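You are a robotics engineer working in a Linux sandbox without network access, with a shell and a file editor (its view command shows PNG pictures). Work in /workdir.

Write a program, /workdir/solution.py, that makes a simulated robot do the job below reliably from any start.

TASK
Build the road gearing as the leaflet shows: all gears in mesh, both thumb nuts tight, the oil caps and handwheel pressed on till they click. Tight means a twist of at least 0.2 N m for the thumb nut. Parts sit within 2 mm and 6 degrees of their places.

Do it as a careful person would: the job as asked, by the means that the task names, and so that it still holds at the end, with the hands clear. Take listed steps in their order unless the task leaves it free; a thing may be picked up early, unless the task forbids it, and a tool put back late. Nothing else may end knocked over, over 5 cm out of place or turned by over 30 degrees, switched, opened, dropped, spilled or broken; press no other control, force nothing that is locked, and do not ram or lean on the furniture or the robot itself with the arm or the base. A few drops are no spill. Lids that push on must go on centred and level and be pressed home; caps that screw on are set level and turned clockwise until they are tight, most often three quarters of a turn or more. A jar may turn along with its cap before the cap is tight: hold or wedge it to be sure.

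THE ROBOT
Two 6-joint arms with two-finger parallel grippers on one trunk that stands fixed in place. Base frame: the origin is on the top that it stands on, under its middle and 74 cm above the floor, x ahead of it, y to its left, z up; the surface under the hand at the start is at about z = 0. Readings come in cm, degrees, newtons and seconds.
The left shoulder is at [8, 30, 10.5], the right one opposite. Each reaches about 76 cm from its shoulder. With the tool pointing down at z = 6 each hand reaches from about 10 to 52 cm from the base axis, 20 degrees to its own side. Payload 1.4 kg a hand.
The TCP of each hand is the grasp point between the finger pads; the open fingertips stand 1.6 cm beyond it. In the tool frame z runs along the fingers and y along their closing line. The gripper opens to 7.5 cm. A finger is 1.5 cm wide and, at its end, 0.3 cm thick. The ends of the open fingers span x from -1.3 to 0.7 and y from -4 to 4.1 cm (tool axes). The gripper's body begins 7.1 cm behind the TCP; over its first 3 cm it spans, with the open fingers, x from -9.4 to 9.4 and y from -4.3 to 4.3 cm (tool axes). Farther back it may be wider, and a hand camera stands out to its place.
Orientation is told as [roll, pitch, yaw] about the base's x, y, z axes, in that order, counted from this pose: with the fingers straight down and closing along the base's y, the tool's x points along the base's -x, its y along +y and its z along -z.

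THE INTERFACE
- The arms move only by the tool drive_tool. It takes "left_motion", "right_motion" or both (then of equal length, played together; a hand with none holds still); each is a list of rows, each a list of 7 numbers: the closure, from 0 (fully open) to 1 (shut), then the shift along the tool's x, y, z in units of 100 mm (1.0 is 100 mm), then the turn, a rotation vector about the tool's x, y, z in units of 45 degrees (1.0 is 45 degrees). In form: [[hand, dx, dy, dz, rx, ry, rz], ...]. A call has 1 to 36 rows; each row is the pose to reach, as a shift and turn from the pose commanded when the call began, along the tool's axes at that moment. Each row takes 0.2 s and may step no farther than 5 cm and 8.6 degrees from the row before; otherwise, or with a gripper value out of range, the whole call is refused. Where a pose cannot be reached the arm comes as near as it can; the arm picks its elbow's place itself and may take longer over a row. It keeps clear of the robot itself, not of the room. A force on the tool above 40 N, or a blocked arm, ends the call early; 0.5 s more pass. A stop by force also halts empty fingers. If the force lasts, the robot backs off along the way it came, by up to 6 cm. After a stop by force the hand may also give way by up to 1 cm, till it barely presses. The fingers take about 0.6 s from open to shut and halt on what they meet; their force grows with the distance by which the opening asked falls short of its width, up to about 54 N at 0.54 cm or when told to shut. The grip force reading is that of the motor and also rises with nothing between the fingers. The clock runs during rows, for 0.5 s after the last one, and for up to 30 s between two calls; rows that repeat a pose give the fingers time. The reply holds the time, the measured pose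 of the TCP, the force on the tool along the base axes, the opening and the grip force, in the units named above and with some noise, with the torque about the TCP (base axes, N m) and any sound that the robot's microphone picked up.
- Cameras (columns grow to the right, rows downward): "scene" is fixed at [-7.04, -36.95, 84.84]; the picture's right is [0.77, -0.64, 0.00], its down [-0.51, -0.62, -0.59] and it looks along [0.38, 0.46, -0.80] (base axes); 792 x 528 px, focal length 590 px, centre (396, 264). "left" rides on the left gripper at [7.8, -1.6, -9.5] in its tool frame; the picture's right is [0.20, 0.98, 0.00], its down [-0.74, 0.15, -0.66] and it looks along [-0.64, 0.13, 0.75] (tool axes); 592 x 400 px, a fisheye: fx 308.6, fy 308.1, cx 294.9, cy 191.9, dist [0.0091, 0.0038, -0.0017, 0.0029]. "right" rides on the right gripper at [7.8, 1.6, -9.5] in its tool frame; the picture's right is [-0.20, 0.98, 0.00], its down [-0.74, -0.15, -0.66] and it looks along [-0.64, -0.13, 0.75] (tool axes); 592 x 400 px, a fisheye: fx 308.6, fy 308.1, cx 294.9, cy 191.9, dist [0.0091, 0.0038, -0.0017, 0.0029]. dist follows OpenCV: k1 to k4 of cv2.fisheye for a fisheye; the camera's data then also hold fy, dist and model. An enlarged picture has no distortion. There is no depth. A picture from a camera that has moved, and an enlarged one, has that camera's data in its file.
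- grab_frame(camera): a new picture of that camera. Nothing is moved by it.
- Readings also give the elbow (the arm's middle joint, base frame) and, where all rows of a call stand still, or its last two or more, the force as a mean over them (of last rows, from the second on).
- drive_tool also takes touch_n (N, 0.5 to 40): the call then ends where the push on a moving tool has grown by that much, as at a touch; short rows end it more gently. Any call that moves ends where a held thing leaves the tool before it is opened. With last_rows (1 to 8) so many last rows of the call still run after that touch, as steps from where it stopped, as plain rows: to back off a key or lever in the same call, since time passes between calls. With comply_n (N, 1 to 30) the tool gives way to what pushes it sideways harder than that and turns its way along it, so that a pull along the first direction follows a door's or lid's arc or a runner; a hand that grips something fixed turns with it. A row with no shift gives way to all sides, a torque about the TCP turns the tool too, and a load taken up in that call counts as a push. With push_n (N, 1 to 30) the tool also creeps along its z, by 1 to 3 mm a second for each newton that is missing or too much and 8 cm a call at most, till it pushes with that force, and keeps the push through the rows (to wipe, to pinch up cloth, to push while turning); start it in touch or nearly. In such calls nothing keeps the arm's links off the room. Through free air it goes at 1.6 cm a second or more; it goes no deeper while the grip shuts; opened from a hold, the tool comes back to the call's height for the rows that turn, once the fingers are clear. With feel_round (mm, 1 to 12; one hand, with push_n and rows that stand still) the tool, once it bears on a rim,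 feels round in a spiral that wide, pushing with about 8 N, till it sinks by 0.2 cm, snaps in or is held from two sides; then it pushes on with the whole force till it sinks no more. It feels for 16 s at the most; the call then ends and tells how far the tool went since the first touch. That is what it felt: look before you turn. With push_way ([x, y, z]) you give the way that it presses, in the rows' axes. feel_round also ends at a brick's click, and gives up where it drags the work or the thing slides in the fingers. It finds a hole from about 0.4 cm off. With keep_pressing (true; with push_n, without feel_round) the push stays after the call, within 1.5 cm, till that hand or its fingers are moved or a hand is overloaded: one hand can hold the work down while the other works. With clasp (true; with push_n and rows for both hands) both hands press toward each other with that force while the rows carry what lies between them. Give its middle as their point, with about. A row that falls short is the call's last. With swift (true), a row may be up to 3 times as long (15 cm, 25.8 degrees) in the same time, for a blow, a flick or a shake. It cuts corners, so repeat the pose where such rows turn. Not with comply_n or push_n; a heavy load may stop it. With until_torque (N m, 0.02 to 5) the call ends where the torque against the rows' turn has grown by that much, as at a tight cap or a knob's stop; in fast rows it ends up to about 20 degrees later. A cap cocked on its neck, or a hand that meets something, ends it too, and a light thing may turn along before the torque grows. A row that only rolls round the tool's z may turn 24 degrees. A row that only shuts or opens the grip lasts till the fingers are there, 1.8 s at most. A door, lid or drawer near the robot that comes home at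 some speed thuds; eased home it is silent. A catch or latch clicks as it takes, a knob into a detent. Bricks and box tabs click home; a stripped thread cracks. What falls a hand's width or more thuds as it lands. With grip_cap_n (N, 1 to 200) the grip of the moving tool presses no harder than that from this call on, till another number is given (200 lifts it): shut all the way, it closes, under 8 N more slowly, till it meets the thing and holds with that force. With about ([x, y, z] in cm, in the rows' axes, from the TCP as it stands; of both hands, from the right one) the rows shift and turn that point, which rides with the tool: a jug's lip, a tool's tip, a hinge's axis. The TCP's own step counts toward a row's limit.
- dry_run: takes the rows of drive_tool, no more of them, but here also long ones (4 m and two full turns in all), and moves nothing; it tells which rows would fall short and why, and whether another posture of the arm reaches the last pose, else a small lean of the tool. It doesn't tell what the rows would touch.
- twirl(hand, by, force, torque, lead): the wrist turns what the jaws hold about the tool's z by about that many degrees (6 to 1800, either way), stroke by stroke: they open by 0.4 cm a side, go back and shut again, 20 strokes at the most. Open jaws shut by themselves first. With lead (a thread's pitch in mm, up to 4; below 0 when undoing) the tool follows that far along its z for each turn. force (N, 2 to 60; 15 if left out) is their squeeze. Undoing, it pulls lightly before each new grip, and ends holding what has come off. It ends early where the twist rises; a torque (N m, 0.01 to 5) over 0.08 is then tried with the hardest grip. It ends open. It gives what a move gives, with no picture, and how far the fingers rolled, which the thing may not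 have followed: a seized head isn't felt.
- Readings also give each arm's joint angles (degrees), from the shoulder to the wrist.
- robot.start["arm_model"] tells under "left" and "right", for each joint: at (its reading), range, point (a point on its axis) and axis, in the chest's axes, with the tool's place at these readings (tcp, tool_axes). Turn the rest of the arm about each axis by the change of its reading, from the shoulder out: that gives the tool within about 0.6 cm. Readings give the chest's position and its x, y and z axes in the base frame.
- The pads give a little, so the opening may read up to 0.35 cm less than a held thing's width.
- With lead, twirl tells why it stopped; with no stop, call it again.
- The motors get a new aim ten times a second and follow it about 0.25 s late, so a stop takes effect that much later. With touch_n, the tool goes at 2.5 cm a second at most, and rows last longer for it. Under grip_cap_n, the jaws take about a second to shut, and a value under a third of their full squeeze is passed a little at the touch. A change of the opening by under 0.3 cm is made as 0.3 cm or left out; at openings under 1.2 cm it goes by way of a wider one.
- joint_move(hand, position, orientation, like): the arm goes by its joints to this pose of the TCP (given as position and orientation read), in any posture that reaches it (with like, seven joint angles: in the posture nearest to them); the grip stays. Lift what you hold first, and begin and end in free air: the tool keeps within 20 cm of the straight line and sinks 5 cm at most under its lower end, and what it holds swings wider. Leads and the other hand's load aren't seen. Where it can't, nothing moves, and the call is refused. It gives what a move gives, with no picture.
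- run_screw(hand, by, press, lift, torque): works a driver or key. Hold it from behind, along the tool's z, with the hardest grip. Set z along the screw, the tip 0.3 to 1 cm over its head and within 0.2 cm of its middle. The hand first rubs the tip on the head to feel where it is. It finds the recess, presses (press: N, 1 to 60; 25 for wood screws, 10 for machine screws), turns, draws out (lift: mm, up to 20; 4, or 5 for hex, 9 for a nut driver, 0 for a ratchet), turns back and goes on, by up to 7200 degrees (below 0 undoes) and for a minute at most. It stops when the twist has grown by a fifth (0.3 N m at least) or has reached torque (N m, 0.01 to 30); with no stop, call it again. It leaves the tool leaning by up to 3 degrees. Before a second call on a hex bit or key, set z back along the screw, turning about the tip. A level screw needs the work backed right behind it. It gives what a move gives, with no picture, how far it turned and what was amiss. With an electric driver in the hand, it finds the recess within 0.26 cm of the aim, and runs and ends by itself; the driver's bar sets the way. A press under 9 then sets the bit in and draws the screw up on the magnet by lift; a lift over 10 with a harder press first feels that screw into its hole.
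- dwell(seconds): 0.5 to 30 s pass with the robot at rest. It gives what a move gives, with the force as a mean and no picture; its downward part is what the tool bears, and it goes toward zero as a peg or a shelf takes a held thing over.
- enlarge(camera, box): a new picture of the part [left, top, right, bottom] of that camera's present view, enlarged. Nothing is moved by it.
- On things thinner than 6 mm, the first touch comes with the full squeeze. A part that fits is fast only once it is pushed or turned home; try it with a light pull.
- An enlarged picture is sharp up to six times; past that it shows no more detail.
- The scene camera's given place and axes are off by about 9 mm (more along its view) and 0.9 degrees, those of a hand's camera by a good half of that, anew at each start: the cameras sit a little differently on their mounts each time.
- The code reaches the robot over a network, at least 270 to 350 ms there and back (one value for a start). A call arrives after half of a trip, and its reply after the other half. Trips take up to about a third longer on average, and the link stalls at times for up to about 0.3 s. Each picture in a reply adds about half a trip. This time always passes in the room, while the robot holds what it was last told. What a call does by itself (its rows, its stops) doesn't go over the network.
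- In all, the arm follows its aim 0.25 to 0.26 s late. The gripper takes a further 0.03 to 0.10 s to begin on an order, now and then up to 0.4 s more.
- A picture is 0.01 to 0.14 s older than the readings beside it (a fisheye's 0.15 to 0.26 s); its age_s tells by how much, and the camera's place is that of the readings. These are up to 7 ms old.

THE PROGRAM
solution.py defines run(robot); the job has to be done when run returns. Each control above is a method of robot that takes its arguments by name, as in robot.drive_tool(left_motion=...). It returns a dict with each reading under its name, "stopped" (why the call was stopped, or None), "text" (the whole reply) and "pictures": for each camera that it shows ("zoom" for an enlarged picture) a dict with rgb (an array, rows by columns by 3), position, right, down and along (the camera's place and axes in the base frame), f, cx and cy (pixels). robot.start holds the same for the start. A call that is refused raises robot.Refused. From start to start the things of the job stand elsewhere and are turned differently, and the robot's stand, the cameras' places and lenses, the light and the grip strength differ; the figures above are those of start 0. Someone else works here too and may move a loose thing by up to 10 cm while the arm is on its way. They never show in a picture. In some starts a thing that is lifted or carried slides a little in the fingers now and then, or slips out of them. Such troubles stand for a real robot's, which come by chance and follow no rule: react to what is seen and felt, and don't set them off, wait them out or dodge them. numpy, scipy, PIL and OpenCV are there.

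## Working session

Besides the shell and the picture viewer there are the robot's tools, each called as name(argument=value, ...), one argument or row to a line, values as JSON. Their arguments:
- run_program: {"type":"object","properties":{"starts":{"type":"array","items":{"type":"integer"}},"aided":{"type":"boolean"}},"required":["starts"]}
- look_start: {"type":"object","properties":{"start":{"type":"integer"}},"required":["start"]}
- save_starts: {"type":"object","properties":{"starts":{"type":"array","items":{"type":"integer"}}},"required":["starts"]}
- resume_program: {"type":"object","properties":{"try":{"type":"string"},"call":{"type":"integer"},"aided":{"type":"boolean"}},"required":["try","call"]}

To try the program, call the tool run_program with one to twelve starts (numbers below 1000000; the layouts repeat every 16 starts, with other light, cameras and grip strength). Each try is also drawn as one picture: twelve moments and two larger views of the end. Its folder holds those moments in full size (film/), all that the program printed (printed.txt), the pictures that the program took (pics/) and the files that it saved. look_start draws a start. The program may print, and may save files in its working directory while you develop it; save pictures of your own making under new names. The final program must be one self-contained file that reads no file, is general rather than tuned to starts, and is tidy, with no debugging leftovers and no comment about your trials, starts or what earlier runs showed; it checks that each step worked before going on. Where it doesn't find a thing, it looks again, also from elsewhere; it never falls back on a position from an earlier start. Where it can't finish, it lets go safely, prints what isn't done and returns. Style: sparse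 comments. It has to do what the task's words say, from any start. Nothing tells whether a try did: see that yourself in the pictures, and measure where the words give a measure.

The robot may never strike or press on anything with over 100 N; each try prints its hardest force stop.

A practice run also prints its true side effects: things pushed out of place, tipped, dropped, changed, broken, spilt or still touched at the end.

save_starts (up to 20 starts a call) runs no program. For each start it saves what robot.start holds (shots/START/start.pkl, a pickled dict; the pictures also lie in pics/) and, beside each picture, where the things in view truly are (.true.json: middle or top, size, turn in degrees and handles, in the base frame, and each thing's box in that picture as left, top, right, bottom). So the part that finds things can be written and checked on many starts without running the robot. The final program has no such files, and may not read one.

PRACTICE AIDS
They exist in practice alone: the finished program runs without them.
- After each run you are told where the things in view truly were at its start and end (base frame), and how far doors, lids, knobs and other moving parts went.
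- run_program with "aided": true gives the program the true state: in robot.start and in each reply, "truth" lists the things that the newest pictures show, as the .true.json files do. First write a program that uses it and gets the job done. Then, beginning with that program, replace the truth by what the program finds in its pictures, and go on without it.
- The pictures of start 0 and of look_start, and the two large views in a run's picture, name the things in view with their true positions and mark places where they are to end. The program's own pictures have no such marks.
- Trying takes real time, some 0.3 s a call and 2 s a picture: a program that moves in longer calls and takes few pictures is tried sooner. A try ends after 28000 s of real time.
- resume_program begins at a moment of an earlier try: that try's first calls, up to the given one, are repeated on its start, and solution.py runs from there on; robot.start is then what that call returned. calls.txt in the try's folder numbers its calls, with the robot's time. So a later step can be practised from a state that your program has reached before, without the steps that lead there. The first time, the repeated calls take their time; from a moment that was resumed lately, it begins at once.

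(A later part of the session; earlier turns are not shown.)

```bash
cd /workdir && grep -n "def " src/55_plan.py src/60_hands.py | cut -c1-140; cat final
```

```text
src/55_plan.py:24:    def centre(self):
src/55_plan.py:40:    def T(self):
src/55_plan.py:54:def grasps_of(kind):
src/55_plan.py:69:def sized_balls(gap):
src/55_plan.py:73:def balls(gap):
src/55_plan.py:77:def to_segment(P, a, b):
src/55_plan.py:83:def to_box(P, half):
src/55_plan.py:87:def self_room(arm, q, gap):
src/55_plan.py:106:def room(arm, q, solid, gap, laden=False):
src/55_plan.py:117:def stand_solid(arm):
src/55_plan.py:125:def rod(a, b, radius, beyond):
src/55_plan.py:129:def arm_solid(arm, q=None):
src/55_plan.py:142:def reach_costs(arm, poses, solid, gaps, lifts, give=0.0):
src/55_plan.py:163:def find_route(arm, goal, solid, margin=1.3):
src/55_plan.py:169:    def clear(Q, ease):
src/60_hands.py:6:    def other(self, arm):
src/60_hands.py:9:    def stance(self, arm, swing=48, bends=(-12, 78, 62)):
src/60_hands.py:12:    def park(self, arm):
src/60_hands.py:16:    def go(self, arm, q, margin=1.3, make_way=True):
src/60_hands.py:28:    def arms_aside(self, rank=0, points=None):
src/60_hands.py:43:    def survey(self):
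src/60_hands.py:80:    def mind_each_other(self):
src/60_hands.py:84:    def set_fence(self, height=0.0):
src/60_hands.py:93:    def calibrate(self, arm):
src/60_hands.py:116:    def stand_over(self, target, distance, shun=()):
src/60_hands.py:135:    def active(self):
src/60_hands.py:138:    def explore_at(self, target):
src/60_hands.py:140:        def masked(view):
src/60_hands.py:151:    def unseen(self):
src/60_hands.py:156:    def blind_spots(self, near=None):
src/60_hands.py:170:    def look_round(self, again=False):
src/60_hands.py:179:    def patches(self, colours):
src/60_hands.py:183:    def search(self, kind):
src/60_hands.py:200:    def suspects(self, kind, doubtful, near):
src/60_hands.py:218:    def examine(self, kind, target, guesses):
src/60_hands.py:244:    def sight(self, arm):
src/60_hands.py:261:    def close_view(self, arm, kind, T, margin):
src/60_hands.py:267:    def recheck(self, arm, part, unsure=False):
src/60_hands.py:295:    def forget(self, part):
src/60_hands.py:299:    def inspect(self, part):
src/60_hands.py:339:def slanted(T):
src/60_hands.py:343:def hover_lift(kind, T, poses, least):
src/60_hands.py:347:def equivalents(kind, T):
src/60_hands.py:358:def carried_over(kind, before, after, T):
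src/60_hands.py:366:def way_to_hold(arm, kind, T, solid, least_lift, spare, wanted=True):
src/60_hands.py:379:def odd_grasps(kind, T, spare):
src/60_hands.py:390:def round_grasps(kind, T):
src/60_hands.py:411:def rim_grasps(_, T):
src/60_hands.py:422:def bar_grasps(kind, T):
src/60_hands.py:439:def to_pass_on(part, hold):
src/60_hands.py:446:def counter_grasps(arm):
src/60_hands.py:459:def drawn_back(T, by):
src/60_hands.py:463:def next_postures(kind, T):
src/60_hands.py:470:def cheapest(plans):
src/60_hands.py:474:def best_plan(part, takes, puts):
src/60_hands.py:489:    def takes(self, part, solid):
src/60_hands.py:498:    def way_out(self, part):
src/60_hands.py:504:    def spare_places(self, part, sets):
src/60_hands.py:519:    def relay(self, part, takes, onward):
src/60_hands.py:533:    def resting_place(self, arm, part, hold, gap, onward=lambda T: 0):
src/60_hands.py:538:        def options():
src/60_hands.py:556:    def righting_place(self, arm, part, hold, gap):
src/60_hands.py:577:    def rescue(self, part, give, onward=lambda T: 0, without=None):
src/60_hands.py:594:    def unblock(self, part, give):
src/60_hands.py:596:        def gap_to(other, T=None):
src/60_hands.py:600:                def onward(T):
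src/60_hands.py:607:    def plan(self, parts, seat):
src/60_hands.py:616:        def onward(part, T):
src/60_hands.py:636:    def fetch(self, plan):
src/60_hands.py:681:    def study_hold(self, arm):
src/60_hands.py:688:        def fit_from(T, swing=0.08):
src/60_hands.py:710:    def aimed(self, arm, T, like, mate=None):
src/60_hands.py:720:    def line_up(self, arm, T, points):
src/60_hands.py:731:    def lower(self, arm, T, within, touches=(7, 10, 12)):
src/60_hands.py:741:    def wiggle(self, arm, T, radius):
src/60_hands.py:753:    def rise(self, arm):
src/60_hands.py:762:    def open_wide(self, arm):
src/60_hands.py:766:    def let_go(self, arm, T, lift=3.0):
src/60_hands.py:778:    def set_down(self, arm, goal, like):
src/60_hands.py:790:    def meeting(self, giver, taker, grasps, opening):
src/60_hands.py:808:    def spot(self, taker, giver, T, reach):
src/60_hands.py:822:    def hand_over(self, giver):
src/60_hands.py:851:    def put_away(self, arm):
#!/bin/bash
# final build: src without the log/note lines; reports unused names
cd /workdir; OUT=${1:-solution.py}
cat src/[0-9]*.py | grep -vE '^\s*\[?(log|note)\(' | sed -e :a -e '/^\n*$/{$d;N;ba' -e '}' > $OUT
python3 - $OUT <<'PY'
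import ast,sys,re,builtins,collections
s=open(sys.argv[1]).read(); t=ast.parse(s); words=collections.Counter(re.findall(r'\w+',s))
for f in ast.walk(t):
    if isinstance(f,ast.FunctionDef):
        st={n.id for n in ast.walk(f) if isinstance(n,ast.Name) and isinstance(n.ctx,ast.Store)}|{a.arg for a in f.args.args}|{h.name for h in ast.walk(f) if isinstance(h,ast.ExceptHandler) and h.name}
        ld={n.id for n in ast.walk(f) if isinstance(n,ast.Name) and isinstance(n.ctx,ast.Load)}
        if st-ld-{'_','self'}: print('unused in',f.name,st-ld-{'_','self'})
print('once:',[w for w in {n.name for n in ast.walk(t) if isinstance(n,(ast.FunctionDef,ast.ClassDef))}|{n.id for b in t.body if isinstance(b,ast.Assign) for n in ast.walk(b) if isinstance(n,ast.Name) and isinstance(n.ctx,ast.Store)}|{n.attr for n in ast.walk(t) if isinstance(n,ast.Attribute) and isinstance(n.ctx,ast.Store)}|{(a.asname or a.name) for n in t.body if isinstance(n,(ast.Import,ast.ImportFrom)) for a in n.names} if words[w]==1])
known={n.id for n in ast.walk(t) if isinstance(n,ast.Name) and isinstance(n.ctx,ast.Store)}|{n.name for n in ast.walk(t) if isinstance(n,(ast.FunctionDef,ast.ClassDef,ast.ExceptHandler))}|{n.arg for n in ast.walk(t) if isinstance(n,ast.arg)}|{(a.asname or a.name) for n in t.body if isinstance(n,(ast.Import,ast.ImportFrom)) for a in n.names}|set(dir(builtins))
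print('undefined:',{n.id for n in ast.walk(t) if isinstance(n,ast.Name)}-known, 'lines',s.count('\n'),'widest',max(map(len,s.split('\n'))))
PY
```

```bash
cd /workdir && cat src/55_plan.py
```

```text
# ---------------------------------------------------------------- planning

PAD = np.array([0.02, 0.0, 1.0])
SPINS = pose(spin(EZ, around(24)))
FINGER_GUARD = np.array([[-0.6, 0, 0, 0.8], [-3.4, 0.6, -2.8, 0.9], [0.1, 0.5, -2.6, 0.9], [-5.2, 0.9, -5.3, 1.5],
                         [0, 1.4, -5.6, 1.2], [-8.7, 1.9, -6.3, 0.6]])
BODY_GUARD = np.array([[-7.7, 3.1, -7.8, 1], [-0.9, 2.7, -7.8, 1.4], [-7.4, 0.7, -8.3, 2.5], [-4.4, 0.5, -8.4, 3.3],
                       [-5, 0, -16.6, 3]])
LENS_GUARD = np.array([[9.3, 1.4, -11.4, 0.5], [8.5, 2.3, -11.2, 0.9]])
FOOT_GUARD = np.array([0.85, 7.75, 4.8])
PAST_MAST = 102 * DEG


@dataclass(eq=False)
class Part:
    kind: object
    T: np.ndarray
    seat: object = None
    sure: bool = False
    tumbled: bool = False
    moves: int = 0

    @property
    def centre(self):
        return apply(self.T, self.kind.middle)


@dataclass(eq=False)
class Seat:
    """A part's place: its foot begins to engage at the height entry and comes to rest at z."""
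    kind: object
    y: float
    z: float
    entry: float
    part: Part = None
    done: bool = False
    presses: int = 0

    @property
    def T(self):
        return pose(p=[0, self.y, self.z])


@dataclass
class Grasps:
    """Tool poses in a part's frame, with the width held, a cost and the pitch in degrees for each."""
    G: np.ndarray
    width: np.ndarray
    cost: np.ndarray
    pitch: np.ndarray


@functools.cache
def grasps_of(kind):
    rows = []
    if kind is BRIDGE:
        for y, yaw, pitch, back in itertools.product((0.5, 3.0, -2.0), (90, -90), range(-30, 31, 6), (-0.5, -0.1, 0.3, 0.5)):
            R = tool_pose([0, 0, 0], yaw * DEG, pitch * DEG)[:3, :3]
            rows.append((pose(R, [0, y, 0.45] - R @ (PAD + back * EZ)), 2.4, abs(y - 0.5) / 2 + 2 * back + 1, pitch))
    else:
        for (k, z), pitch, back in itertools.product(enumerate(kind.grips), np.arange(-90, 91, 6), (0, 0.22, 0.42)):
            R = tool_pose([0, 0, 0], 0, pitch * DEG)[:3, :3]
            rows.append((pose(R, z * EZ - R @ (PAD + back * EZ)), kind.width(z), 0.7 * k + 2 * back, pitch))
    fits = [(kind.solid.distance(apply(G, balls(w + 0.7)[:, :3])) - balls(w + 0.7)[:, 3]).min() > 0.12 for G, w, *_ in rows]
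    return Grasps(*(np.array(column) for column in zip(*itertools.compress(rows, fits))))


@functools.cache
def sized_balls(gap):
    return hand_balls(gap)


def balls(gap):
    return sized_balls(round(float(gap), 1))


def to_segment(P, a, b):
    a, b = np.asarray(a, float)[..., None, :], np.asarray(b, float)[..., None, :]
    t = np.clip(((P - a) * (b - a)).sum(-1) / ((b - a) ** 2).sum(-1), 0, 1)
    return norm(P - a - t[..., None] * (b - a))


def to_box(P, half):
    return norm(np.maximum(np.abs(P) - half, 0))


def self_room(arm, q, gap):
    """How far the joint readings q keep the hand beyond the margin that the robot keeps to its own body."""
    half = np.concatenate([FINGER_GUARD + [0, gap / 2, 0, 0], BODY_GUARD])
    hand = np.concatenate([half, half * [1, -1, 1, 1], LENS_GUARD * [1, np.sign(arm.lens[1, 3]), 1, 1]])
    root, r, rooms = arm.root[:3, 3], np.append(hand[:, 3], np.full(9, 4.7)), []
    for Q, allowance in ((q, 0.0), (q + arm.error[:6], 0.5)):
        limbs, P = limb_points(Q), apply(joints_to_pose(Q), hand[:, :3])
        own = np.min([to_box(P + root[2] * EZ, FOOT_GUARD) - 3.2, to_box(P @ spin(EZ, Q[:, 0]) - EX, [0.6, 3.8, 0.6]) - 2.3,
                      to_segment(P, (SHOULDER + 0.4) * ring(Q[:, 0]), limbs[:, 2]) - 4.4], 0)
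        P = np.concatenate([P, limbs[:, 2:]], 1) + root
        other = P - root * [1, -1, 0]
        rest = np.min([to_box(other, FOOT_GUARD) - 3.2,
                       corner_distance(norm(other[..., :2]) - 4.1, np.abs(other[..., 2] - root[2]) - 0.6) - 2.3,
                       corner_distance(norm(P[..., :2]) - 5.1, P[..., 2] - 5.6),
                       to_segment(P, [0.3, 0, 8.7], [-17, 0, 70]) - 3.4], 0)
        rooms += [d.min(1) + allowance for d in (own - hand[:, 3], rest - r, norm(P[:, -9:, :2]) - 8.6)]
    return np.min(rooms, 0) - arm.caution


def room(arm, q, solid, gap, laden=False):
    """Spare room of the arm (and its load) at joint readings q; more is asked far from the pads."""
    hand = balls(gap)
    if laden and arm.load:
        hand = np.concatenate([hand, np.pad(apply(arm.hold, arm.load.kind.skin), ((0, 0), (0, 1)))])
    need = hand[:, 3] + 0.08 + 0.07 * norm(hand[:, :3] - PAD) * (hand[:, 3] > 0)
    spare = (solid.distance(apply(arm.forward(q), hand[:, :3]), 8.5) - need).min(1)
    limbs = apply(arm.base(), limb_points(q + arm.error[:6]))
    return np.minimum(spare, solid.distance(limbs, 9.0).min(1) - 5.5)


def stand_solid(arm):
    """The arm's column, its foot plate and the mast."""
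    x, y, z = arm.root[:3, 3]
    mast = Solid([drum(5.4, 0, 4), drum(4.6, 4, 10), rod(np.array([1, 0, 5.0]), np.array([-16, 0, 70.0]), 2.8, 0),
                  slab([-12, 0, 68], [4, 6, 4])])
    return (Solid([drum(4.6, -z, 2), slab([0, 0, 0.2 - z], [3.9, 10.2, 0.2])]) + mast.at(pose(p=[-x, -y, -z]))).at(arm.base())


def rod(a, b, radius, beyond):
    return pose(aligning(EZ, unit(b - a)), (a + b) / 2), np.array([radius, radius, norm(b - a) / 2 + beyond, radius])


def arm_solid(arm, q=None):
    q = arm.q if q is None else q
    true = q + arm.error[:6]
    limbs, bend = limb_points(true), true[1] + true[2]
    crook = limbs[2] + 6 * (np.sin(bend) * EZ - np.cos(bend) * ring(true[0]))
    shoulder, crook, elbow, wrist, hand, motor = apply(arm.base(), [SHOULDER * ring(true[0]), crook, *limbs[[2, 7, 9, 10]]])
    return (Solid([rod(shoulder, elbow, 4.6, 3), rod(elbow, crook, 5.8, 3.8), rod(crook, wrist, 5, 3.5), rod(wrist, hand, 5, 3),
                   rod(hand, motor, 3.8, 3.2)])
            + Solid([slab([-4.4, 0, -11.5], [5.6, 5.5, 7]), slab([-2.2, 0, -1.5], [3.2, 4.6, 3.2]),
                     slab([5, 0, -11], [5.5, 3.5, 3])]).at(arm.forward(q))
            + (arm.load.kind.solid.at(arm.forward(q) @ arm.hold) if arm.load else Solid([])))


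def reach_costs(arm, poses, solid, gaps, lifts, give=0.0):
    """For each tool pose, a cost (inf if it can't be) of standing there and at the given lifts above it."""
    cost, solid = np.zeros(len(poses)), solid + arm.beside
    for level, lift in enumerate(lifts):
        alive = np.flatnonzero(cost < np.inf)
        q = arm.inverse(pose(p=np.multiply.outer(np.broadcast_to(lift, len(poses))[alive], EZ)) @ poses[alive])
        slack = arm.slack(q)
        slack[q[:, 0] * np.sign(arm.root[1, 3]) < -PAST_MAST] = 0
        for bad in arm.shunned:
            slack[np.abs(q - bad).max(1) < 9 * DEG] = 0
        stretch = np.clip(1 - q[:, 2] / (70 * DEG), 0, 1)
        cost[alive] += np.where(slack > 3.5 * DEG, np.clip(1 - slack / (14 * DEG), 0, 1) * 0.8 + 0.5 * stretch, np.inf)
        alive, q = alive[slack > 3.5 * DEG], q[slack > 3.5 * DEG]
        for gap in np.unique(gaps[alive]):
            pick = gaps[alive] == gap
            own, spare = self_room(arm, q[pick], gap) + 2 * give, room(arm, q[pick], solid, gap)
            cost[alive[pick]] += np.where((own > 0) & (spare > 0), np.clip(1 - own / 3, 0, 1) * 1.5
                                          + np.clip(1 - spare / (0.8 if level else 0.4), 0, 1), np.inf)
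    return cost


def find_route(arm, goal, solid, margin=1.3):
    """Joint readings to pass on a clear way to goal, or None. Near its ends the way may be as narrow as they are."""
    ends, gap = np.array([arm.q, goal]), max(arm.gap, arm.opening)
    at_ends, own_at_ends = room(arm, ends, solid, gap, True), self_room(arm, ends, gap)
    corners = [[0, 0, 1.6], [8, 0, -10], [-9, 0, -8]]

    def clear(Q, ease):
        P = apply(arm.forward(Q), corners)
        away = np.stack([norm(P - end).max(1) for end in apply(arm.forward(ends), corners)], 1)
        need = np.minimum((at_ends - 0.15 + 0.2 * ease * away).min(1), margin * ease ** 0.5)
        own = np.minimum((own_at_ends - 0.3 + 0.15 * ease * away).min(1), 2.0 * ease ** 0.5)
        return (self_room(arm, Q, gap) > own) & (room(arm, Q, solid, gap, True) > need)

    T, rng = arm.forward(ends), np.random.default_rng(0)
    lifted = [arm.inverse(S) for d in (3, 7) for S in (shifted(T, d * EZ), T @ pose(p=-d * EZ))]
    stops = [Q - angle * DEG * np.eye(6)[1] for Q in [ends] + lifted for angle in ((10, 22, 36) if Q is ends else (0, 16))]
    share, spread = rng.uniform(-0.3, 1.3, (500, 1)).clip(0, 1), rng.uniform(0.3, 1.3, (500, 1))
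    detours = rng.normal([0, -14, -8, 0, 0, 0], [14, 14, 14, 25, 22, 25], (500, 6)) * DEG
    strewn = ends[0] + share * (goal - ends[0]) + spread * detours
    for count, ease in ((0, 1.0), (200, 1.0), (500, 0.25)):
        nodes = np.concatenate(stops + [strewn[:count]])
        nodes = nodes[arm.slack(nodes) > DEG]
        nodes = np.concatenate([ends, nodes[clear(nodes, ease)]])
        lengths, passed = (np.abs(nodes[:, None] - nodes) * [1.5, 2, 1.5, 1, 1, 1]).max(2) + 0.1, set()
        for _ in range(400):
            before, route = dijkstra(lengths, indices=1, return_predecessors=True)[1], [0]
            while before[route[-1]] >= 0:
                route.append(before[route[-1]])
            if len(route) == 1:
                break
            for a, b in zip(route, route[1:]):
                path = joint_path(nodes[[a, b]], 2 * DEG)[1:]
                if (a, b) not in passed and not (clear(path[::4], ease).all() and clear(path, ease).all()):
                    lengths[a, b] = lengths[b, a] = np.inf
                    break
                passed.add((a, b))
            else:
                return list(nodes[route[1:]])
    return None
```

```bash
cd /workdir && sed -n 335,875p src/60_hands.py
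```

```text
    opening: float
    seat: Seat = None


def slanted(T):
    return T[2, 2] > -np.cos(32 * DEG)


def hover_lift(kind, T, poses, least):
    return np.maximum(apply(T, kind.skin)[:, 2].max() + 1.4 - apply(poses, TIP * EZ)[..., 2], least)


def equivalents(kind, T):
    """The same pose with the upper end on top (either, if it lies) and x in the plumb plane through the axis."""
    if kind is BRIDGE:
        return [T]
    ends = [T, T @ pose(spin(EX, np.pi), kind.height * EZ)][:1 + kind.two_ended]
    if not lies(kind, T):
        return [max(ends, key=lambda S: S[2, 2])]
    across = [unit(np.cross(EZ, S[:3, 2])) for S in ends]
    return [pose(np.stack([np.cross(y, S[:3, 2]), y, S[:3, 2]], 1), S[:3, 3]) for S, y in zip(ends, across)]


def carried_over(kind, before, after, T):
    """A tool pose moved along with a part."""
    if kind is BRIDGE:
        return after @ inv(before) @ T
    a, b = before[:3, 2], after[:3, 2]
    return pose(aligning(a, b * np.sign(a @ b)), apply(after, kind.middle)) @ pose(p=-apply(before, kind.middle)) @ T


def way_to_hold(arm, kind, T, solid, least_lift, spare, wanted=True):
    grasps = grasps_of(kind)
    poses = T @ (np.eye(4)[None] if kind is BRIDGE else SPINS)[None] @ grasps.G[:, None]
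    usable = ((np.abs(poses[..., 2, 1]) < (0.55 if kind is BRIDGE else 0.16)) & (poses[..., 2, 2] < 0.1)
              & np.reshape(wanted, (-1, 1)))
    P, costs = poses[usable], np.full(usable.shape, np.inf)
    lift = hover_lift(kind, T, P, least_lift)
    gaps = np.broadcast_to(np.minimum(grasps.width[:, None] + spare, FULL_GAP), usable.shape)[usable]
    slant = np.minimum((np.arccos(-P[:, 2, 2].clip(-1, 1)) / (35 * DEG)) ** 2, 2.5)
    costs[usable] = reach_costs(arm, P, solid, gaps, (0.0, lift, lift / 2)) + slant + 4 * np.abs(P[:, 2, 1]) * (kind is not BRIDGE)
    return Way(arm, T, costs.min(1), poses[np.arange(len(poses)), costs.argmin(1)], spare)


def odd_grasps(kind, T, spare):
    """Tool poses strewn widely over a part at T. With each: how the shut fingers hold it, the width, the opening and a cost."""
    strewn = bar_grasps if kind is BRIDGE else rim_grasps if on_its_back(kind, T) else round_grasps
    poses, holds, widths, leeway, costs = strewn(kind, T)
    openings = np.minimum(np.round((widths + spare + leeway) * 5) / 5, FULL_GAP)
    for opening in np.unique(openings):
        some, hand = np.flatnonzero(openings == opening), balls(opening)
        costs[some[(kind.solid.at(T).distance(apply(poses[some], hand[:, :3]), 4.0) - hand[:, 3]).min(1) < 0.03]] = np.inf
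    return (a[costs < np.inf] for a in (poses, holds, widths, openings, costs))


def round_grasps(kind, T):
    s, level = scatter(12000), abs(T[2, 2]) < 0.15
    grips = [max(kind.drums)[1] + 0.2] if upside_down(kind, T) and not kind.wheels else kind.grips
    point = apply(T, np.resize(grips, len(s))[:, None] * EZ)
    widths = np.resize([kind.width(z) for z in grips], len(s))
    yaw, askew, endwise = s[:, 0] * np.pi, 0 * widths, (s[:, 5] > 0.5) & level & (kind.height < FULL_GAP - 0.9)
    if lies(kind, T):
        askew = s[:, 6] * 32 * DEG * (kind is CAP) * ~endwise
        yaw = heading(T[:3, 2]) + np.pi * (s[:, 0] > 0) + askew + np.pi / 2 * endwise
        point[endwise], widths[endwise] = apply(T, kind.middle), kind.height
    roll, pitch = s[:, 1] * np.where(lies(kind, T) & ~endwise, 20, 7 if kind.extent < 2 else 3) * DEG, (50 * s[:, 2] - 8) * DEG
    R = spin(EZ, yaw) @ spin(EX, roll) @ spin(EY, pitch) @ DOWN
    poses = pose(R, point) @ pose(p=-PAD - np.stack([0.3 * s[:, 3] * ~(endwise & (kind is CAP)), 0 * yaw, 0.2 + 0.2 * s[:, 4]], 1))
    holds = inv(poses) @ pose(spin(EZ, askew), point) @ pose(p=-point) @ T
    costs = (pitch / (35 * DEG)) ** 2 + 4 * np.abs(roll) + 2 * np.abs(askew) + endwise + np.abs(s[:, 3]) * 0.5 + 0.7 * s[:, 4]
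    costs += 12 * np.abs(holds[:, 1, 2]) * ~endwise
    if kind is CAP and upside_down(kind, T):
        costs += 25 * np.arccos(-holds[:, 2, 2].clip(-1, 1)) + 20 * np.abs(roll)
    return poses, holds, widths, 1.1 * np.abs(askew), costs


def rim_grasps(_, T):
    """Grasps on a gear's large wheel by its faces. The shutting fingers tip the gear their way."""
    s = scatter(20000)
    point, spins = np.array([3.25, 0, 0.45]), pose(spin(EZ, s[:, 0] * np.pi))
    R = spin(EY, np.pi / 2) @ spin(EZ, np.where(s[:, 1] > 0, 1, -1) * np.pi / 2) @ DOWN
    G, askew = pose(R, point) @ pose(p=-PAD - 0.2 * s[:, 2:3] * EZ), s[:, 3] * 30 * DEG
    poses = T @ spins @ turned(G, point, EY, askew)
    costs = (np.arccos(-poses[:, 2, 2].clip(-1, 1)) / (35 * DEG)) ** 2 + 8 * np.abs(askew) + s[:, 2]
    return (a[poses[:, 2, 2] < -0.3] for a in (poses, inv(spins @ G), 0.9 + 0 * askew, 0.2 + 1.5 * np.abs(askew), costs))


def bar_grasps(kind, T):
    """Grasps on the bridge from all four sides: by its edges, or by its faces where no boss is in the way."""
    s = scatter(20000)
    side, y = np.floor(2 * s[:, 0] + 2), 0.5 + 8 * s[:, 1] ** 3
    by_faces, point = side % 2 == 1, y[:, None] * EY + 0.4 * EZ
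    R = spin(EY, side * np.pi / 2) @ spin(EZ, np.where(s[:, 5] > 0, 1, -1) * np.pi / 2) @ spin(EY, s[:, 2] * 25 * DEG) @ DOWN
    G = pose(R, point) @ pose(p=-PAD - (0.25 + 0.25 * by_faces + 0.3 * s[:, 4])[:, None] * EZ)
    askew = s[:, 6] * np.where(by_faces, 30, 10) * DEG
    poses, hand = T @ turned(G, point, EY, askew), balls(1.1)
    costs = ((np.arccos(-poses[:, 2, 2].clip(-1, 1)) / (35 * DEG)) ** 2 + np.abs(y) / 2 + 3 * np.abs(askew)
             + np.abs(s[:, 2]) + 0.5 * s[:, 4] * ~by_faces)
    some = np.flatnonzero(by_faces & (poses[:, 2, 2] < -0.6))
    costs[some[(kind.solid.distance(apply(G[some], hand[:, :3]), 4.0) - hand[:, 3]).min(1) < 0.1]] = np.inf
    leeway = np.abs(askew) + np.abs(poses[:, 2, 1]) + 0.4 * by_faces
    return (a[poses[:, 2, 2] < -0.6] for a in (poses, inv(G), np.where(by_faces, 0.8, 2.4), leeway, costs))


def to_pass_on(part, hold):
    """Whether it takes the other hand to get a part that is held so the right way up."""
    kind = part.kind
    wrong_way_up = hold[2, 2] > 0.5 or kind.extent > 3 and abs(hold[1, 2]) > 0.7
    return wrong_way_up and part.moves < 5 and not kind.two_ended and kind is not CAP


def counter_grasps(arm):
    """The other hand's grasps on an arm's load that keep farthest from the fingers on it, and the width held."""
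    kind = arm.load.kind
    grasps, fingers = grasps_of(kind), np.concatenate([balls(arm.gap), balls(min(arm.gap + 1.6, FULL_GAP))])
    plain = grasps.G[(np.abs(grasps.pitch) <= 12) & (grasps.cost < grasps.cost.min() + 0.5)]
    G = ((pose(p=np.outer([-4.5, 4.5], EY)) if kind is BRIDGE else SPINS)[:, None] @ plain).reshape(-1, 4, 4)
    width = grasps.width[grasps.cost.argmin()]
    hand = np.concatenate([balls(width), balls(min(width + 1.8, FULL_GAP))])
    apart = np.array([(norm(apply(arm.hold @ g, hand[:, None, :3]) - fingers[:, :3]) - hand[:, 3:] - fingers[:, 3]).min()
                      for g in G])
    return G[apart > max(0.3, min(apart.max() - 0.2, 2.0))], width


def drawn_back(T, by):
    return T @ pose(p=-by * EZ)


def next_postures(kind, T):
    """Sets of postures in which to lay down a part that is at T. A squat one is let go aslant, to fall upright."""
    if not lies(kind, T):
        return postures(kind)[:1]
    return postures(kind)[kind is CAP:2] + [tipped(kind, 20)] * (kind in (SHORT, TALL, NUT, WHEEL))


def cheapest(plans):
    return min(filter(None, plans), key=lambda plan: plan.cost, default=None)


def best_plan(part, takes, puts):
    """The cheapest grasp that one of the takes shares with a put of the same arm, or None."""
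    grasps, plans = grasps_of(part.kind), []
    for take, put in itertools.product(takes, puts):
        cost = take.cost + put.cost + grasps.cost
        k = cost.argmin()
        if take.arm is put.arm and cost[k] < np.inf:
            plans.append(Plan(take.arm, part, take.T, put.T, grasps.width[k], take.poses[k], put.poses[k], cost[k],
                              inv(grasps.G[k]), grasps.width[k] + take.spare + 0.1))
    return cheapest(plans)


class Hands(Lookout):
    """Takes parts, carries them and puts them down."""

    def takes(self, part, solid):
        for spare in (1.1, 0.6):
            ways = [way_to_hold(arm, part.kind, T, solid, self.way_out(part), spare)
                    for arm in self.arms for T in equivalents(part.kind, part.T)]
            ways = [way for way in ways if way.cost.min() < np.inf]
            if ways:
                break
        return ways

    def way_out(self, part):
        """How far a part must be lifted to come free."""
        over_bed = BED.distance(part.centre * [1, 1, 0] + 3 * EZ) < (2 if part.kind is BRIDGE else 0.3)
        on_pin = over_bed and part.kind not in (AXLE, PINION)
        return max(3.0, 11.2 - part.T[2, 3]) if on_pin else 3.0

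    def spare_places(self, part, sets):
        """Poses for a part on the bare table in these sets of postures, the roomy ones near the bed first."""
        kind, step = part.kind, 12
        known = self.furniture + self.things(part) + sum(map(stand_solid, self.arms), self.fence)
        P = self.cells[::step, ::step][swell(self.bare, -4 * min(kind.extent + 0.5, 4))[::step, ::step]]
        turns = yaws(45, 360) if kind is BRIDGE else np.concatenate([poses[::max(len(poses) // 9, 1)] for poses in sets])
        poses = (pose(p=P)[:, None] @ turns).reshape(-1, 4, 4)
        space = known.distance(apply(poses, kind.skin[::3]), 5.0).min(1)
        cost = norm(poses[:, :2, 3]) / 6 - space + 2 * scatter(len(poses))[:, part.moves % 7]
        poses = list(poses[space > 2.0][np.argsort(cost[space > 2.0])])
        if kind is BRIDGE and self.rest is not None and norm(part.centre - self.rest[:3, 3] - 1.6 * EZ) > 0.6:
            rests = self.rest @ yaws(180, 360) @ pose(p=1.2 * EZ)
            poses = [T for T in rests if self.things(part).distance(apply(T, kind.skin)).min() > 0.5] + poses
        return poses

    def relay(self, part, takes, onward):
        """The best plan to put a part down elsewhere; onward tells what it costs to go on from there."""
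        kind, solid, found = part.kind, self.solid(part), []
        for T in self.spare_places(part, next_postures(kind, part.T))[:500]:
            rest = onward(T if kind is BRIDGE else on_level(kind, T))
            if rest < np.inf:
                plan = best_plan(part, takes, [way_to_hold(w.arm, kind, T, solid, 3.0, 0.8, w.cost < np.inf) for w in takes])
                if plan:
                    plan.cost = 0.5 * plan.cost + rest + 3
                    found.append(plan)
            if len(found) == 6:
                break
        return cheapest(found)

    def resting_place(self, arm, part, hold, gap, onward=lambda T: 0):
        """A spare place for a part that is held so, and the tool's pose there."""
        kind, gap, solid, found = part.kind, min(gap + 0.8, FULL_GAP), self.solid(part), []
        hand, spins = balls(gap), np.eye(4)[None] if kind is BRIDGE else yaws(5, 360)

        def options():
            for goal in self.spare_places(part, postures(kind)[:2])[:1500]:
                poses = goal @ spins @ inv(hold)
                poses = poses[(np.abs(poses[:, 2, 1]) < 0.4) & (poses[:, 2, 2] < 0.1)]
                poses = poses[(apply(poses, hand[:, :3])[..., 2] > hand[:, 3]).all(1)]
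                if len(poses):
                    yield goal, poses
        for goal, poses in itertools.islice(options(), 150):
            cost = reach_costs(arm, poses, solid, np.full(len(poses), gap), (0.0, 3.5)) + 2 * poses[:, 2, 2]
            if cost.min() < np.inf:
                found.append((0.5 * cost.min() + min(onward(goal), 30) + 2 * (lies(kind, goal) != (kind is CAP)),
                              goal, poses[cost.argmin()]))
            if sum(f[0] < 20 for f in found) == 6:
                break
        if found:
            return min(found, key=lambda f: f[0])[1:]
        return (None, None) if to_pass_on(part, hold) else self.righting_place(arm, part, hold, gap)

    def righting_place(self, arm, part, hold, gap):
        """Where to let a part that is held so touch the table as near to upright as can be, and the tool's pose there."""
        kind, options = part.kind, []
        if kind is BRIDGE:
            A = grid([0], around(120), [0, 0.3, 0.6, 1])
            poses = pose(spin(EY, A[:, 1])) @ pose(p=-kind.middle) @ inv(hold)
            A, poses = A[poses[:, 2, 2] < -0.3], poses[poses[:, 2, 2] < -0.3]
        else:
            A = grid(around(12), np.arange(-66, 67, 3) * DEG, [0, 1, 2, 3])
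            poses = pose(spin(EZ, A[:, 0]) @ spin(EY, A[:, 1]) @ DOWN) @ pose(p=-apply(hold, kind.middle))
        poses = shifted(poses, (A[:, 2:] - apply(poses @ hold, kind.skin)[..., 2].min(1, keepdims=True)) * EZ)
        tilt = np.arccos((poses @ hold)[:, 2, 2].clip(-1, 0.75 if kind is BRIDGE else 1))
        falls_back = np.maximum(tilt - (120 if kind is BRIDGE else 102 if kind.extent < 2 else 84) * DEG, 0)
        for place in [T for T in self.spare_places(part, postures(kind)[:1]) if T[2, 3] < 0.1][:60 if kind is BRIDGE else 25]:
            there = place @ poses
            cost = 0.2 * reach_costs(arm, there, self.solid(part), np.full(len(A), gap), (0.0, 3.5))
            cost += (tilt + 3 * falls_back) / (10 * DEG) + A[:, 2] * (4 if kind is BRIDGE else 1)
            options.append((cost.min(), there[cost.argmin()]))
        cost, T = min(options, key=lambda o: o[0], default=(np.inf, None))
        return (T @ hold, T) if cost < np.inf else (None, None)

    def rescue(self, part, give, onward=lambda T: 0, without=None):
        """A plan that takes a part from an awkward place by any grasp at all, give nearer to other things than usual."""
        kind, plans = part.kind, []
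        T = equivalents(kind, part.T)[0]
        poses, holds, widths, openings, costs = odd_grasps(kind, T, 0.7 - give)
        lift, solid = hover_lift(kind, T, poses, self.way_out(part) - 1), self.solid(part, without).widened(-give)
        for arm in self.arms:
            cost = costs + 2 * reach_costs(arm, poses, solid, openings, (0.0, lift, lift / 2), give)
            if on_its_back(kind, T):
                cost += reach_costs(arm, drawn_back(poses, 2.0), solid, openings, (0.0, lift), give)
            for k in (k for k in np.argsort(cost)[:3] if cost[k] < np.inf):
                goal, place = self.resting_place(arm, part, holds[k], widths[k], onward)
                if goal is not None or to_pass_on(part, holds[k]):
                    plans.append(Plan(arm, part, T, goal, widths[k], poses[k], place, cost[k], holds[k], openings[k]))
                    break
        return cheapest(plans)

    def unblock(self, part, give):
        """A plan that moves away a loose neighbour which keeps the fingers from a part, or None."""
        def gap_to(other, T=None):
            return other.kind.solid.at(other.T if T is None else T).distance(part.centre, 12.0)
        for other in sorted((p for p in self.parts if p is not part and not p.seat and gap_to(p) < 7), key=gap_to):
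< truncated lines 265-268 >
...lf.takes(other, self.solid(other)), onward)
                if plan:
                    return plan
        return None

    def plan(self, parts, seat):
        """The next move that brings one of the parts toward the seat, or None."""
        kind, takes, puts = seat.kind, {}, {}
        wanted = np.abs(grasps_of(kind).pitch) <= 30 if kind is NUT else grasps_of(kind).pitch > -50
        for part in parts:
            solid = self.solid(part)
            takes[part] = self.takes(part, solid)
            puts[part] = [way_to_hold(arm, kind, seat.T, solid, seat.entry - seat.z + 1.5, 0.8, wanted) for arm in self.arms]

        def onward(part, T):
            ways = [way_to_hold(w.arm, kind, T, self.solid(part), 3.0, 1.1, w.cost < np.inf) for w in puts[part]]
            plan = best_plan(part, ways, puts[part])
            return plan.cost if plan else np.inf
        best = cheapest(best_plan(part, takes[part], puts[part]) for part in parts)
        if best:
            best.seat = seat if np.allclose(best.goal, seat.T) else None
            if best.cost < 8 or best.part.moves >= 2:
                return best
        for part in sorted(filter(takes.get, parts), key=lambda p: p.moves):
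            best = cheapest((best, self.relay(part, takes[part], functools.partial(onward, part))))
            if best:
                return best
        for give, part in itertools.product((0.0, 0.15, 0.3), parts):
            best = self.rescue(part, give, functools.partial(onward, part)) or self.unblock(part, give)
            if best:
                log('RESCUE', give, best.part.kind.name, 'opening', best.opening, 'width', best.width)
                return best
        return None

    def fetch(self, plan):
        """Takes the part as planned. False if a closer look calls for a new plan."""
        arm, part, kind = plan.arm, plan.part, plan.part.kind
        lift, back = hover_lift(kind, part.T, plan.pick, self.way_out(part) - 1) * EZ, 2.0 * on_its_back(kind, part.T)
        while arm.slack(arm.inverse(shifted(plan.pick, lift + 0.5 * EZ))) > 3 * DEG and lift[2] < self.way_out(part):
            lift = lift + 0.5 * EZ
        arm.opening = min(plan.opening, FULL_GAP)
        self.go(arm, arm.inverse(shifted(drawn_back(plan.pick, back), lift)))
        known, tumbled = part.sure, part.tumbled
        self.recheck(arm, part)
        pick = carried_over(kind, plan.start, part.T, plan.pick)
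        if part.kind is not kind or part.tumbled != tumbled or not known and norm(pick[:3, 3] - plan.pick[:3, 3]) > 0.7:
            return False
        arm.approach(shifted(drawn_back(pick, back), (lift - 0.7 * EZ) * (not back)), PAD, 0.12, 2)
        for touch in (9, 13):
            stopped = arm.move(pick, pace=0.5, touch_n=touch) if back else arm.sink(pick, 1.0, touch_n=touch)
            if norm(arm.T[:3, 3] - pick[:3, 3]) < 0.18:
                break
        log('  descent', arm.T[:3, 3] - pick[:3, 3], 'F', arm.get('contact_force'))
        if stopped == UNREACHED and norm(arm.T[:3, 3] - pick[:3, 3]) > 0.3:
            arm.shunned.append(arm.inverse(pick))
            raise Trouble(f'the {kind.name} is out of reach')
        if norm(arm.T[:3, 3] - pick[:3, 3]) < 0.5:
            arm.grip(0, 200 if kind is BRIDGE else 30)
        off = inv(arm.T) @ pick
        if plan.goal is None and not arm.opening:
            arm.lift(1.5)
        log('  gap', arm.gap, 'of', plan.width, 'force', arm.get('finger_force'), arm.get('contact_force'))
        if abs(arm.gap - plan.width + 0.1) > 0.38:
            arm.grip(plan.opening)
            if back:
                arm.move(drawn_back(arm.T, back), pace=0.4, learn=0)
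            arm.lift(lift[2])
            self.forget(part)
            raise Trouble(f'the fingers missed the {kind.name}')
        # The closing fingers centre the part between them.
        arm.load, arm.held_gap, arm.hold = part, arm.gap, shifted(off @ plan.hold, -off[1, 3] * EY)
        if kind.wheels:
            arm.hold = arm.hold @ pose(spin(EZ, heading((inv(pick @ plan.hold) @ part.T)[:3, 0])))
        part.moves += 1
        stood = not part.tumbled and not lies(kind, part.T)
        self.homes.setdefault(kind, []).extend([part.T] * stood + [plan.goal] * bool(plan.seat))
        arm.lift(lift[2])
        return True

    def study_hold(self, arm):
        """Measures how the load sits in the fingers, in which it may have slid or swung. False if it can't be made out."""
        part, kind = arm.load, arm.load.kind
        view = self.close_view(arm, kind, arm.T @ arm.hold, 1.8)
        tool, blocked = view.T @ inv(arm.mount()), self.blocker(view, part)
        held, across = tool @ arm.hold, tool[:3, 1]

        def fit_from(T, swing=0.08):
            return locate(view, kind, T, [0.4, 0.1, 0.4, 0.02, swing, 0.02], [0.15, 0.06, 0.12, 0.012, 0.6 * swing, 0.012],
                          blocked, tool[:3, :3])
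        best, down = fit_from(held), unit(across[2] * across - EZ)
        slid = [shifted(held, d * down) for d in (0.7, 1.4, 2.1, -0.7)]
        swung = [turned(S, apply(tool, PAD), across, a * DEG) for S in (held, slid[0]) for a in (-13, 13, -27, 27, -42, 42)]
        for starts, swing, good in ((slid, 0.08, 0.56), (swung, 0.14, 0.46)):
            if best.score < good:
                fits = [fit_from(T, swing) for T in starts]
                fits = [fit for fit in fits if fit.score > best.score + 0.04
                        and kind.solid.at(fit.T).distance(apply(tool, TIP * EZ)) < 0.3]
                best = max([best, *fits], key=lambda fit: fit.score)
        if kind is BRIDGE and (best.score < 0.44 or arm.hold[2, 2] > 0.5):
            # Its plain face fits either side fairly, its face with the bosses only the right one.
            best = max([best, *map(fit_from, overturned(kind, best.T))],
                       key=lambda fit: fit.score - 0.11 * (fit.T[:3, 2] @ tool[:3, 2] > 0.5))
        note('hold', view, kind, best)
        log('  hold', best.score, 'foot', (inv(tool) @ best.T)[:3, 3] - arm.hold[:3, 3], 'turn', rotvec((inv(tool) @ best.T @ inv(arm.hold))[:3, :3]) / DEG)
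        if best.score > 0.3:
            arm.hold = inv(tool) @ best.T
        return best.score > 0.3

    def aimed(self, arm, T, like, mate=None):
        """The tool pose near like that holds the load at T; mate is the heading wanted for one of its teeth."""
        kind, held = arm.load.kind, like @ arm.hold
        if kind is BRIDGE:
            return T @ inv(arm.hold)
        R = aligning(held[:3, 2], T[:3, 2]) @ held[:3, :3]
        if mate is not None:
            R = spin(EZ, wrap(mate - heading(R[:, 0]), 2 * np.pi / kind.wheels[0][0])) @ R
        return pose(R, T[:3, 3]) @ inv(arm.hold)

    def line_up(self, arm, T, points):
        """Brings points of the tool to their places at T by sight, since the joints' play doesn't show in their readings."""
        for _ in range(4):
            arm.approach(T, points)
            self.sight(arm)
            off = apply(arm.T, points) - apply(T, points)
            log('  at', off)
            if norm(off[:, :2]).max() < (0.07 if slanted(T) else 0.1) or off[:, 2].max() > 0.45:
                break
        return off[:, 2].max() < 0.45

    def lower(self, arm, T, within, touches=(7, 10, 12)):
        """Lowers the load till the tool is at T or it bears on something. Gives the height that is left."""
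        for k, touch in enumerate(touches):
            arm.sink(shifted(T, -(0.25 + 0.3 * k) * EZ), 0.35, touch_n=touch, learn=0, rest=2)
            left = ((arm.T - T) @ arm.hold)[2, 3]
            log('  lower', ((arm.T - T) @ arm.hold)[:3, 3], 'F', arm.get('contact_force'), 'M', arm.get('moment'))
            if left < within:
                break
        return left

    def wiggle(self, arm, T, radius):
        """Rubs the load round in a spiral, turning it to and fro, while the tool aims at T."""
        a, held, pace = np.linspace(0, 1, 90), T @ arm.hold, 0.25
        size = radius * np.sin(np.pi * a) ** 0.5
        poses = turned(T, held[:3, 3], EZ, size * np.sin(6 * np.pi * a) / max(arm.load.kind.extent, 3))
        if arm.load.kind is BRIDGE:
            # It swings about the pinion shaft, which enters it first, and is rocked and bobbed so as not to jam.
            poses = turned(T, apply(held, BUSH_Y[0] * EY), EZ, size * np.sin(6 * np.pi * a) / 8)
            poses = turned(poses, apply(held, BRIDGE.middle), EY, 3 * DEG * np.sin(8 * np.pi * a))
            poses, pace = shifted(poses, 0.4 * np.sin(14 * np.pi * a)[:, None] * EZ), 0.45
        arm.trace(np.concatenate([[arm.T], shifted(poses, size[:, None] * ring(4 * np.pi * a))]), pace, learn=0)

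    def rise(self, arm):
        """Lifts the hand and its load straight up till they are clear."""
        poses = shifted(arm.T, np.arange(0, 10, 0.5)[:, None] * EZ)
        Q = arm.inverse(poses @ inv(arm.fix))
        Q = Q[np.cumprod(arm.slack(Q) > DEG) > 0]
        best = np.minimum(room(arm, Q, self.solid(), arm.gap, True), 1.0).argmax() if len(Q) else 0
        if best:
            arm.lift(0.5 * best)

    def open_wide(self, arm):
        solid = self.solid()
        arm.grip(next((gap for gap in (FULL_GAP, 6.0, 4.5) if room(arm, arm.q[None], solid, gap)[0] > 0.3), arm.opening))

    def let_go(self, arm, T, lift=3.0):
        """Opens the fingers from the load, which is taken to stay at T, and lifts them clear."""
        part, arm.load = arm.load, None
        part.T = T
        arm.command = arm.command @ twist(0.6 * untwist(inv(arm.command) @ arm.reading()))
        arm.drive([arm.command] * 2)
        arm.grip(arm.gap + 1.0)
        if abs(arm.T[2, 1]) > 0.42:
            # One finger is under the part.
            arm.move(drawn_back(arm.T, 2.5), pace=0.4, learn=0)
        arm.lift(hover_lift(part.kind, T, arm.T, lift))

    def set_down(self, arm, goal, like):
        part = arm.load
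        self.go(arm, arm.inverse(shifted(like, hover_lift(part.kind, goal, like, 3.0) * EZ)))
        self.study_hold(arm)
        if angle_between((like @ arm.hold)[:3, 2], goal[:3, 2]) > np.pi / 2:
            raise Trouble(f'the {part.kind.name} is upside down')
        T = self.aimed(arm, goal, like)
        arm.approach(shifted(T, 0.9 * EZ), PAD, 0.2, 2)
        self.lower(arm, T, 0.05, (5, 7))
        part.sure, part.tumbled = False, may_topple(part.kind, goal)
        self.let_go(arm, shifted(goal, ((arm.T - T) @ arm.hold)[:3, 3] * [1, 1, 0]))

    def meeting(self, giver, taker, grasps, opening):
        """A pose in the air at which the taker can reach the giver's load by one of these grasps, and that grasp."""
        s, solid = scatter(40000), self.solid()
        R = spin(EZ, s[:, 3] * np.pi) @ spin(EY, np.arccos(s[:, 4])) @ spin(EZ, s[:, 5] * np.pi)
        T = giver.station @ pose(R, s[:, :3] * [10, 26, 8] + [31, 0, 19]) @ pose(p=-giver.load.kind.middle)
        G, cost = np.resize(grasps, T.shape), T[:, 2, 3] / 5 + np.clip(1 - BED.distance(T[:, :3, 3] * [1, 1, 0], 6.0) / 6, 0, 1)
        for arm, grasp, gap, back in ((giver, inv(giver.hold), giver.gap, 0), (taker, None, opening, 0),
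                                      (giver, inv(giver.hold), giver.gap, 7), (taker, None, opening, 8)):
            poses = drawn_back(T @ (G if grasp is None else grasp), back)
            cost = cost + reach_costs(arm, poses, solid.widened(2.0), np.full(len(T), gap), (0.0,)) + poses[:, 2, 2].clip(0)
            T, G, cost = (a[cost < np.inf] for a in (T, G, cost))
        for k in np.argsort(cost)[:200]:
            given, taken = giver.inverse(T[k] @ inv(giver.hold)), taker.inverse(drawn_back(T[k] @ G[k], 7))
            if (room(giver, given[None], solid + stand_solid(taker), giver.gap, True)[0] > 3
                    and room(taker, taken[None], arm_solid(giver, given), opening)[0] > 1.5):
                return T[k], G[k]
        raise Trouble('the hands cannot meet')

    def spot(self, taker, giver, T, reach):
        """Where the giver's load, expected within reach of T, is for the other hand."""
        kind = giver.load.kind
        view = self.close_view(taker, kind, T, reach + 1.5)
        own, tilt = self.blocker(view), np.array([1, 1, 1 if kind is BRIDGE else 0.01]) * (0.02 + 0.03 * reach)
        fit = locate(view, kind, T, [reach] * 3 + [*tilt], [0.6 * reach] * 3 + [*tilt],
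                     lambda X: own(X) | in_fingers(apply(giver.hold @ inv(T), X), giver.gap, 0.05), T[:3, :3],
                     int(700 + 2500 * reach))
        note('spot', view, kind, fit)
        log('  spot', fit.score, untwist(inv(T) @ fit.T) / [1, 1, 1, DEG, DEG, DEG])
        if fit.score < 0.3:
            raise Trouble(f'the {taker.name} hand cannot make out the {kind.name}')
        return fit.T

    def hand_over(self, giver):
        """Passes the giver's load to the other hand, which takes it from its upper side."""
        taker, part = self.other(giver), giver.load
        part.moves += 1
        grasps, width = counter_grasps(giver)
        if not len(grasps):
            raise Trouble(f'there is no room for two hands on the {part.kind.name}')
        T, G = self.meeting(giver, taker, grasps, min(width + 1.8, FULL_GAP))
        log('PASS', part.kind.name, giver.name, 'at', T[:3, 3], 'axis', T[:3, 2], 'grasps', len(grasps), 't', self.robot.t)
        self.go(giver, giver.inverse(T @ inv(giver.hold)))
        T, taker.opening = giver.T @ giver.hold, min(width + 1.8, FULL_GAP)
        self.go(taker, taker.inverse(drawn_back(T @ G, 7)), make_way=False)
        try:
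            for reach, back in ((2.2, 4.0), (0.9, 2.2), (0.4, 0), (0.3, 0)):
                T = self.spot(taker, giver, T, reach)
                if taker.move(drawn_back(T @ G, back), pace=0.6, learn=0.7, rest=2):
                    raise Trouble(f'the {taker.name} hand cannot get to the {part.kind.name}')
                log('  near', (inv(T @ G) @ taker.T)[:3, 3])
            hold = inv(taker.T) @ T
            taker.grip(0, 200 if part.kind is BRIDGE else 30)
            log('  gap', taker.gap, 'of', width, giver.gap)
            if abs(taker.gap - width + 0.1) > 0.38:
                raise Trouble(f'the fingers missed the {part.kind.name}')
            giver.load, taker.load, taker.held_gap, taker.hold = None, part, taker.gap, shifted(hold, -(hold @ G)[1, 3] * EY)
        finally:
            free = taker if giver.load else giver
            free.grip(free.opening or free.gap + 1.6)
            free.move(drawn_back(free.T, 6), pace=0.8, learn=0)

    def put_away(self, arm):
        """Frees a hand of its load, on some spare place or into the other hand."""
        self.study_hold(arm)
        goal, place = self.resting_place(arm, arm.load, arm.hold, arm.gap)
        if goal is not None:
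            self.set_down(arm, goal, place)
        elif to_pass_on(arm.load, arm.hold):
            self.hand_over(arm)
        else:
            raise Trouble(f'there is no place for the {arm.load.kind.name}')
```

```bash
cd /workdir && grep -n -A14 "def solid\|def things" src/58_bench.py src/57_chart.py src/60_hands.py | cut -d- -f3- | cut -c1-150 | head -60; sed -n 1,60p src/25_solid.py; sed -n 16,27p src/60_hands.py; cat exp/h3.py | head -40
```

```text
src/58_bench.py:90:    def things(self, *without):
        carried = [a.load for a in self.arms]
        return sum((p.kind.solid.at(p.T) for p in self.parts if p not in without and p not in carried), Solid([]))

    def ground(self, *without):
        return TABLE + self.furniture + self.things(*without)

src/58_bench.py:97:    def solid(self, *without):
        return self.ground(*without) + self.fence + self.berth

    def robot_solid(self):
        return sum((arm_solid(a) + stand_solid(a) for a in self.arms), Solid([]))

    def blocker(self, view, part=None):
        """The function that tells which world points would hide a part from a view."""
        solid, arm = self.ground(part), view.arm
        if arm is None:
            return lambda X: solid.distance(X, 0.05) < -0.05
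        tool = view.T @ inv(arm.mount())
        if arm.load not in (None, part):
            solid += arm.load.kind.solid.at(tool @ arm.hold)
        return lambda X: (solid.distance(X, 0.05) < -0.05) | in_fingers(apply(inv(tool), X), arm.gap, 0.05)
# ---------------------------------------------------------------- solids

def slab(middle, half, corner=0.0):
    """An upright box with rounded corners, as a row of a Solid."""
    return pose(p=middle), np.array([*half, corner], float)


def drum(radius, low, high, x=0.0, y=0.0):
    return slab([x, y, (low + high) / 2], [radius, radius, (high - low) / 2], radius)


class Solid:
    """A union of slabs."""

    def __init__(self, slabs):
        self.slabs = list(slabs)
        self.T = np.array([s[0] for s in self.slabs]).reshape(-1, 4, 4)
        self.size = np.array([s[1] for s in self.slabs]).reshape(-1, 4)

    def __add__(self, other):
        return Solid(self.slabs + other.slabs)

    def at(self, T):
        return Solid(zip(T @ self.T, self.size))

    def widened(self, by):
        return Solid(zip(self.T, np.maximum(self.size + by * np.array([1, 1, 0, 1]), 0)))

    def corners(self):
        for T, (x, y, z, r) in zip(self.T, self.size):
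            n = ring(around(12) + 0.26)
            rim = np.sign(n) * [x - r, y - r, 0] + 1.03 * r * n
            yield apply(T, np.concatenate([rim - z * EZ, rim + z * EZ]))

    def distance(self, X, far=6.0):
        """Signed distance of the points X, up to far."""
        P = np.asarray(X, np.float32).reshape(-1, 3).T.copy()
        out = np.full(P.shape[1], far, np.float32)
        reach = (np.abs(self.T[:, :3, :3]) @ self.size[:, :3, None])[..., 0] + far
        low, high = self.T[:, :3, 3] - reach, self.T[:, :3, 3] + reach
        for k in np.flatnonzero((low < P.max(1, initial=-1e6)).all(1) & (high > P.min(1, initial=1e6)).all(1)):
            near = np.flatnonzero((P[2] < high[k, 2]) & (P[1] > low[k, 1]) & (P[1] < high[k, 1])
                                  & (P[0] > low[k, 0]) & (P[0] < high[k, 0]))
            T, (x, y, z, r) = self.T[k].astype(np.float32), self.size[k].astype(np.float32)
            a, b, c = np.abs(T[:3, :3].T @ (P[:, near] - T[:3, 3:]))
            out[near] = np.minimum(out[near], corner_distance(corner_distance(a - x + r, b - y + r) - r, c - z))
        return out.reshape(np.shape(X)[:-1])


def corner_distance(a, b):
    return np.sqrt(np.maximum(a, 0) ** 2 + np.maximum(b, 0) ** 2) + np.minimum(np.maximum(a, b), 0)


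# ---------------------------------------------------------------- the hand, in the tool frame

FULL_GAP, TIP, FRONT = 7.5, 1.6, 0.63


def finger_back(z):
    return np.interp(z, [-5.4, -4.8, -3.7, -2, 0, TIP], [-9.6, -7.5, -5.6, -3.7, -1.9, -0.55])
    def go(self, arm, q, margin=1.3, make_way=True):
        other = self.other(arm)
        if make_way:
            self.park(other)
        stops = find_route(arm, q, self.solid() + arm_solid(other).widened(1.2), margin)
        arm.shunned.append(q)
        if stops is None:
            raise Trouble(f'there is no clear way for the {arm.name} arm')
        arm.travel(stops, 3.0 if arm.load else 4.0)
        arm.shunned.pop()

    @contextlib.contextmanager
from rs import *
run='044_start270'
L = load('/workdir/runs/' + run)
job = state(run, 15)
for i in (256,264):
    ds=L[i:i+3]
    views = [setup(job, d) for d in ds]
    for v in views: v.arm.shade(v)
    job.parts=[p for p in job.parts if not (p.kind is CAP and norm(p.centre-[0,3,9.8])<2)]
    for homes in ([pose(p=[0,3.04,8.73])],()):
        hunt = Hunt(job, views, CAP, np.array([.3,2.7,9.8]), 5, homes)
        f=hunt.findings()
        print(i,len(homes),[(round(float(m),2),np.round(apply(T,CAP.middle),1).tolist(),round(np.arccos(T[2,2].clip(-1,1))/DEG),round(float(hunt.oddness(T)),2)) for m,T in f[:5]])
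    odd=hunt.oddness; hunt.oddness=lambda P: np.zeros(P.shape[:-2])
    f=hunt.findings()
    print(i,'no odd',[(round(float(m),2),np.round(apply(T,CAP.middle),1).tolist(),round(np.arccos(T[2,2].clip(-1,1))/DEG),round(float(odd(T)),2)) for m,T in f[:5]])
d=L[448]; v=setup(job,d); arm=v.arm
tool=v.T@inv(arm.mount()); Q=arm.inverse(tool)[None]
for p in job.parts: print(p.kind.name,p.centre.round(1),room(arm,Q,p.kind.solid.at(p.T),1.6)) if room(arm,Q,p.kind.solid.at(p.T),1.6)<3 else None
print(job.rest.round(1))
```

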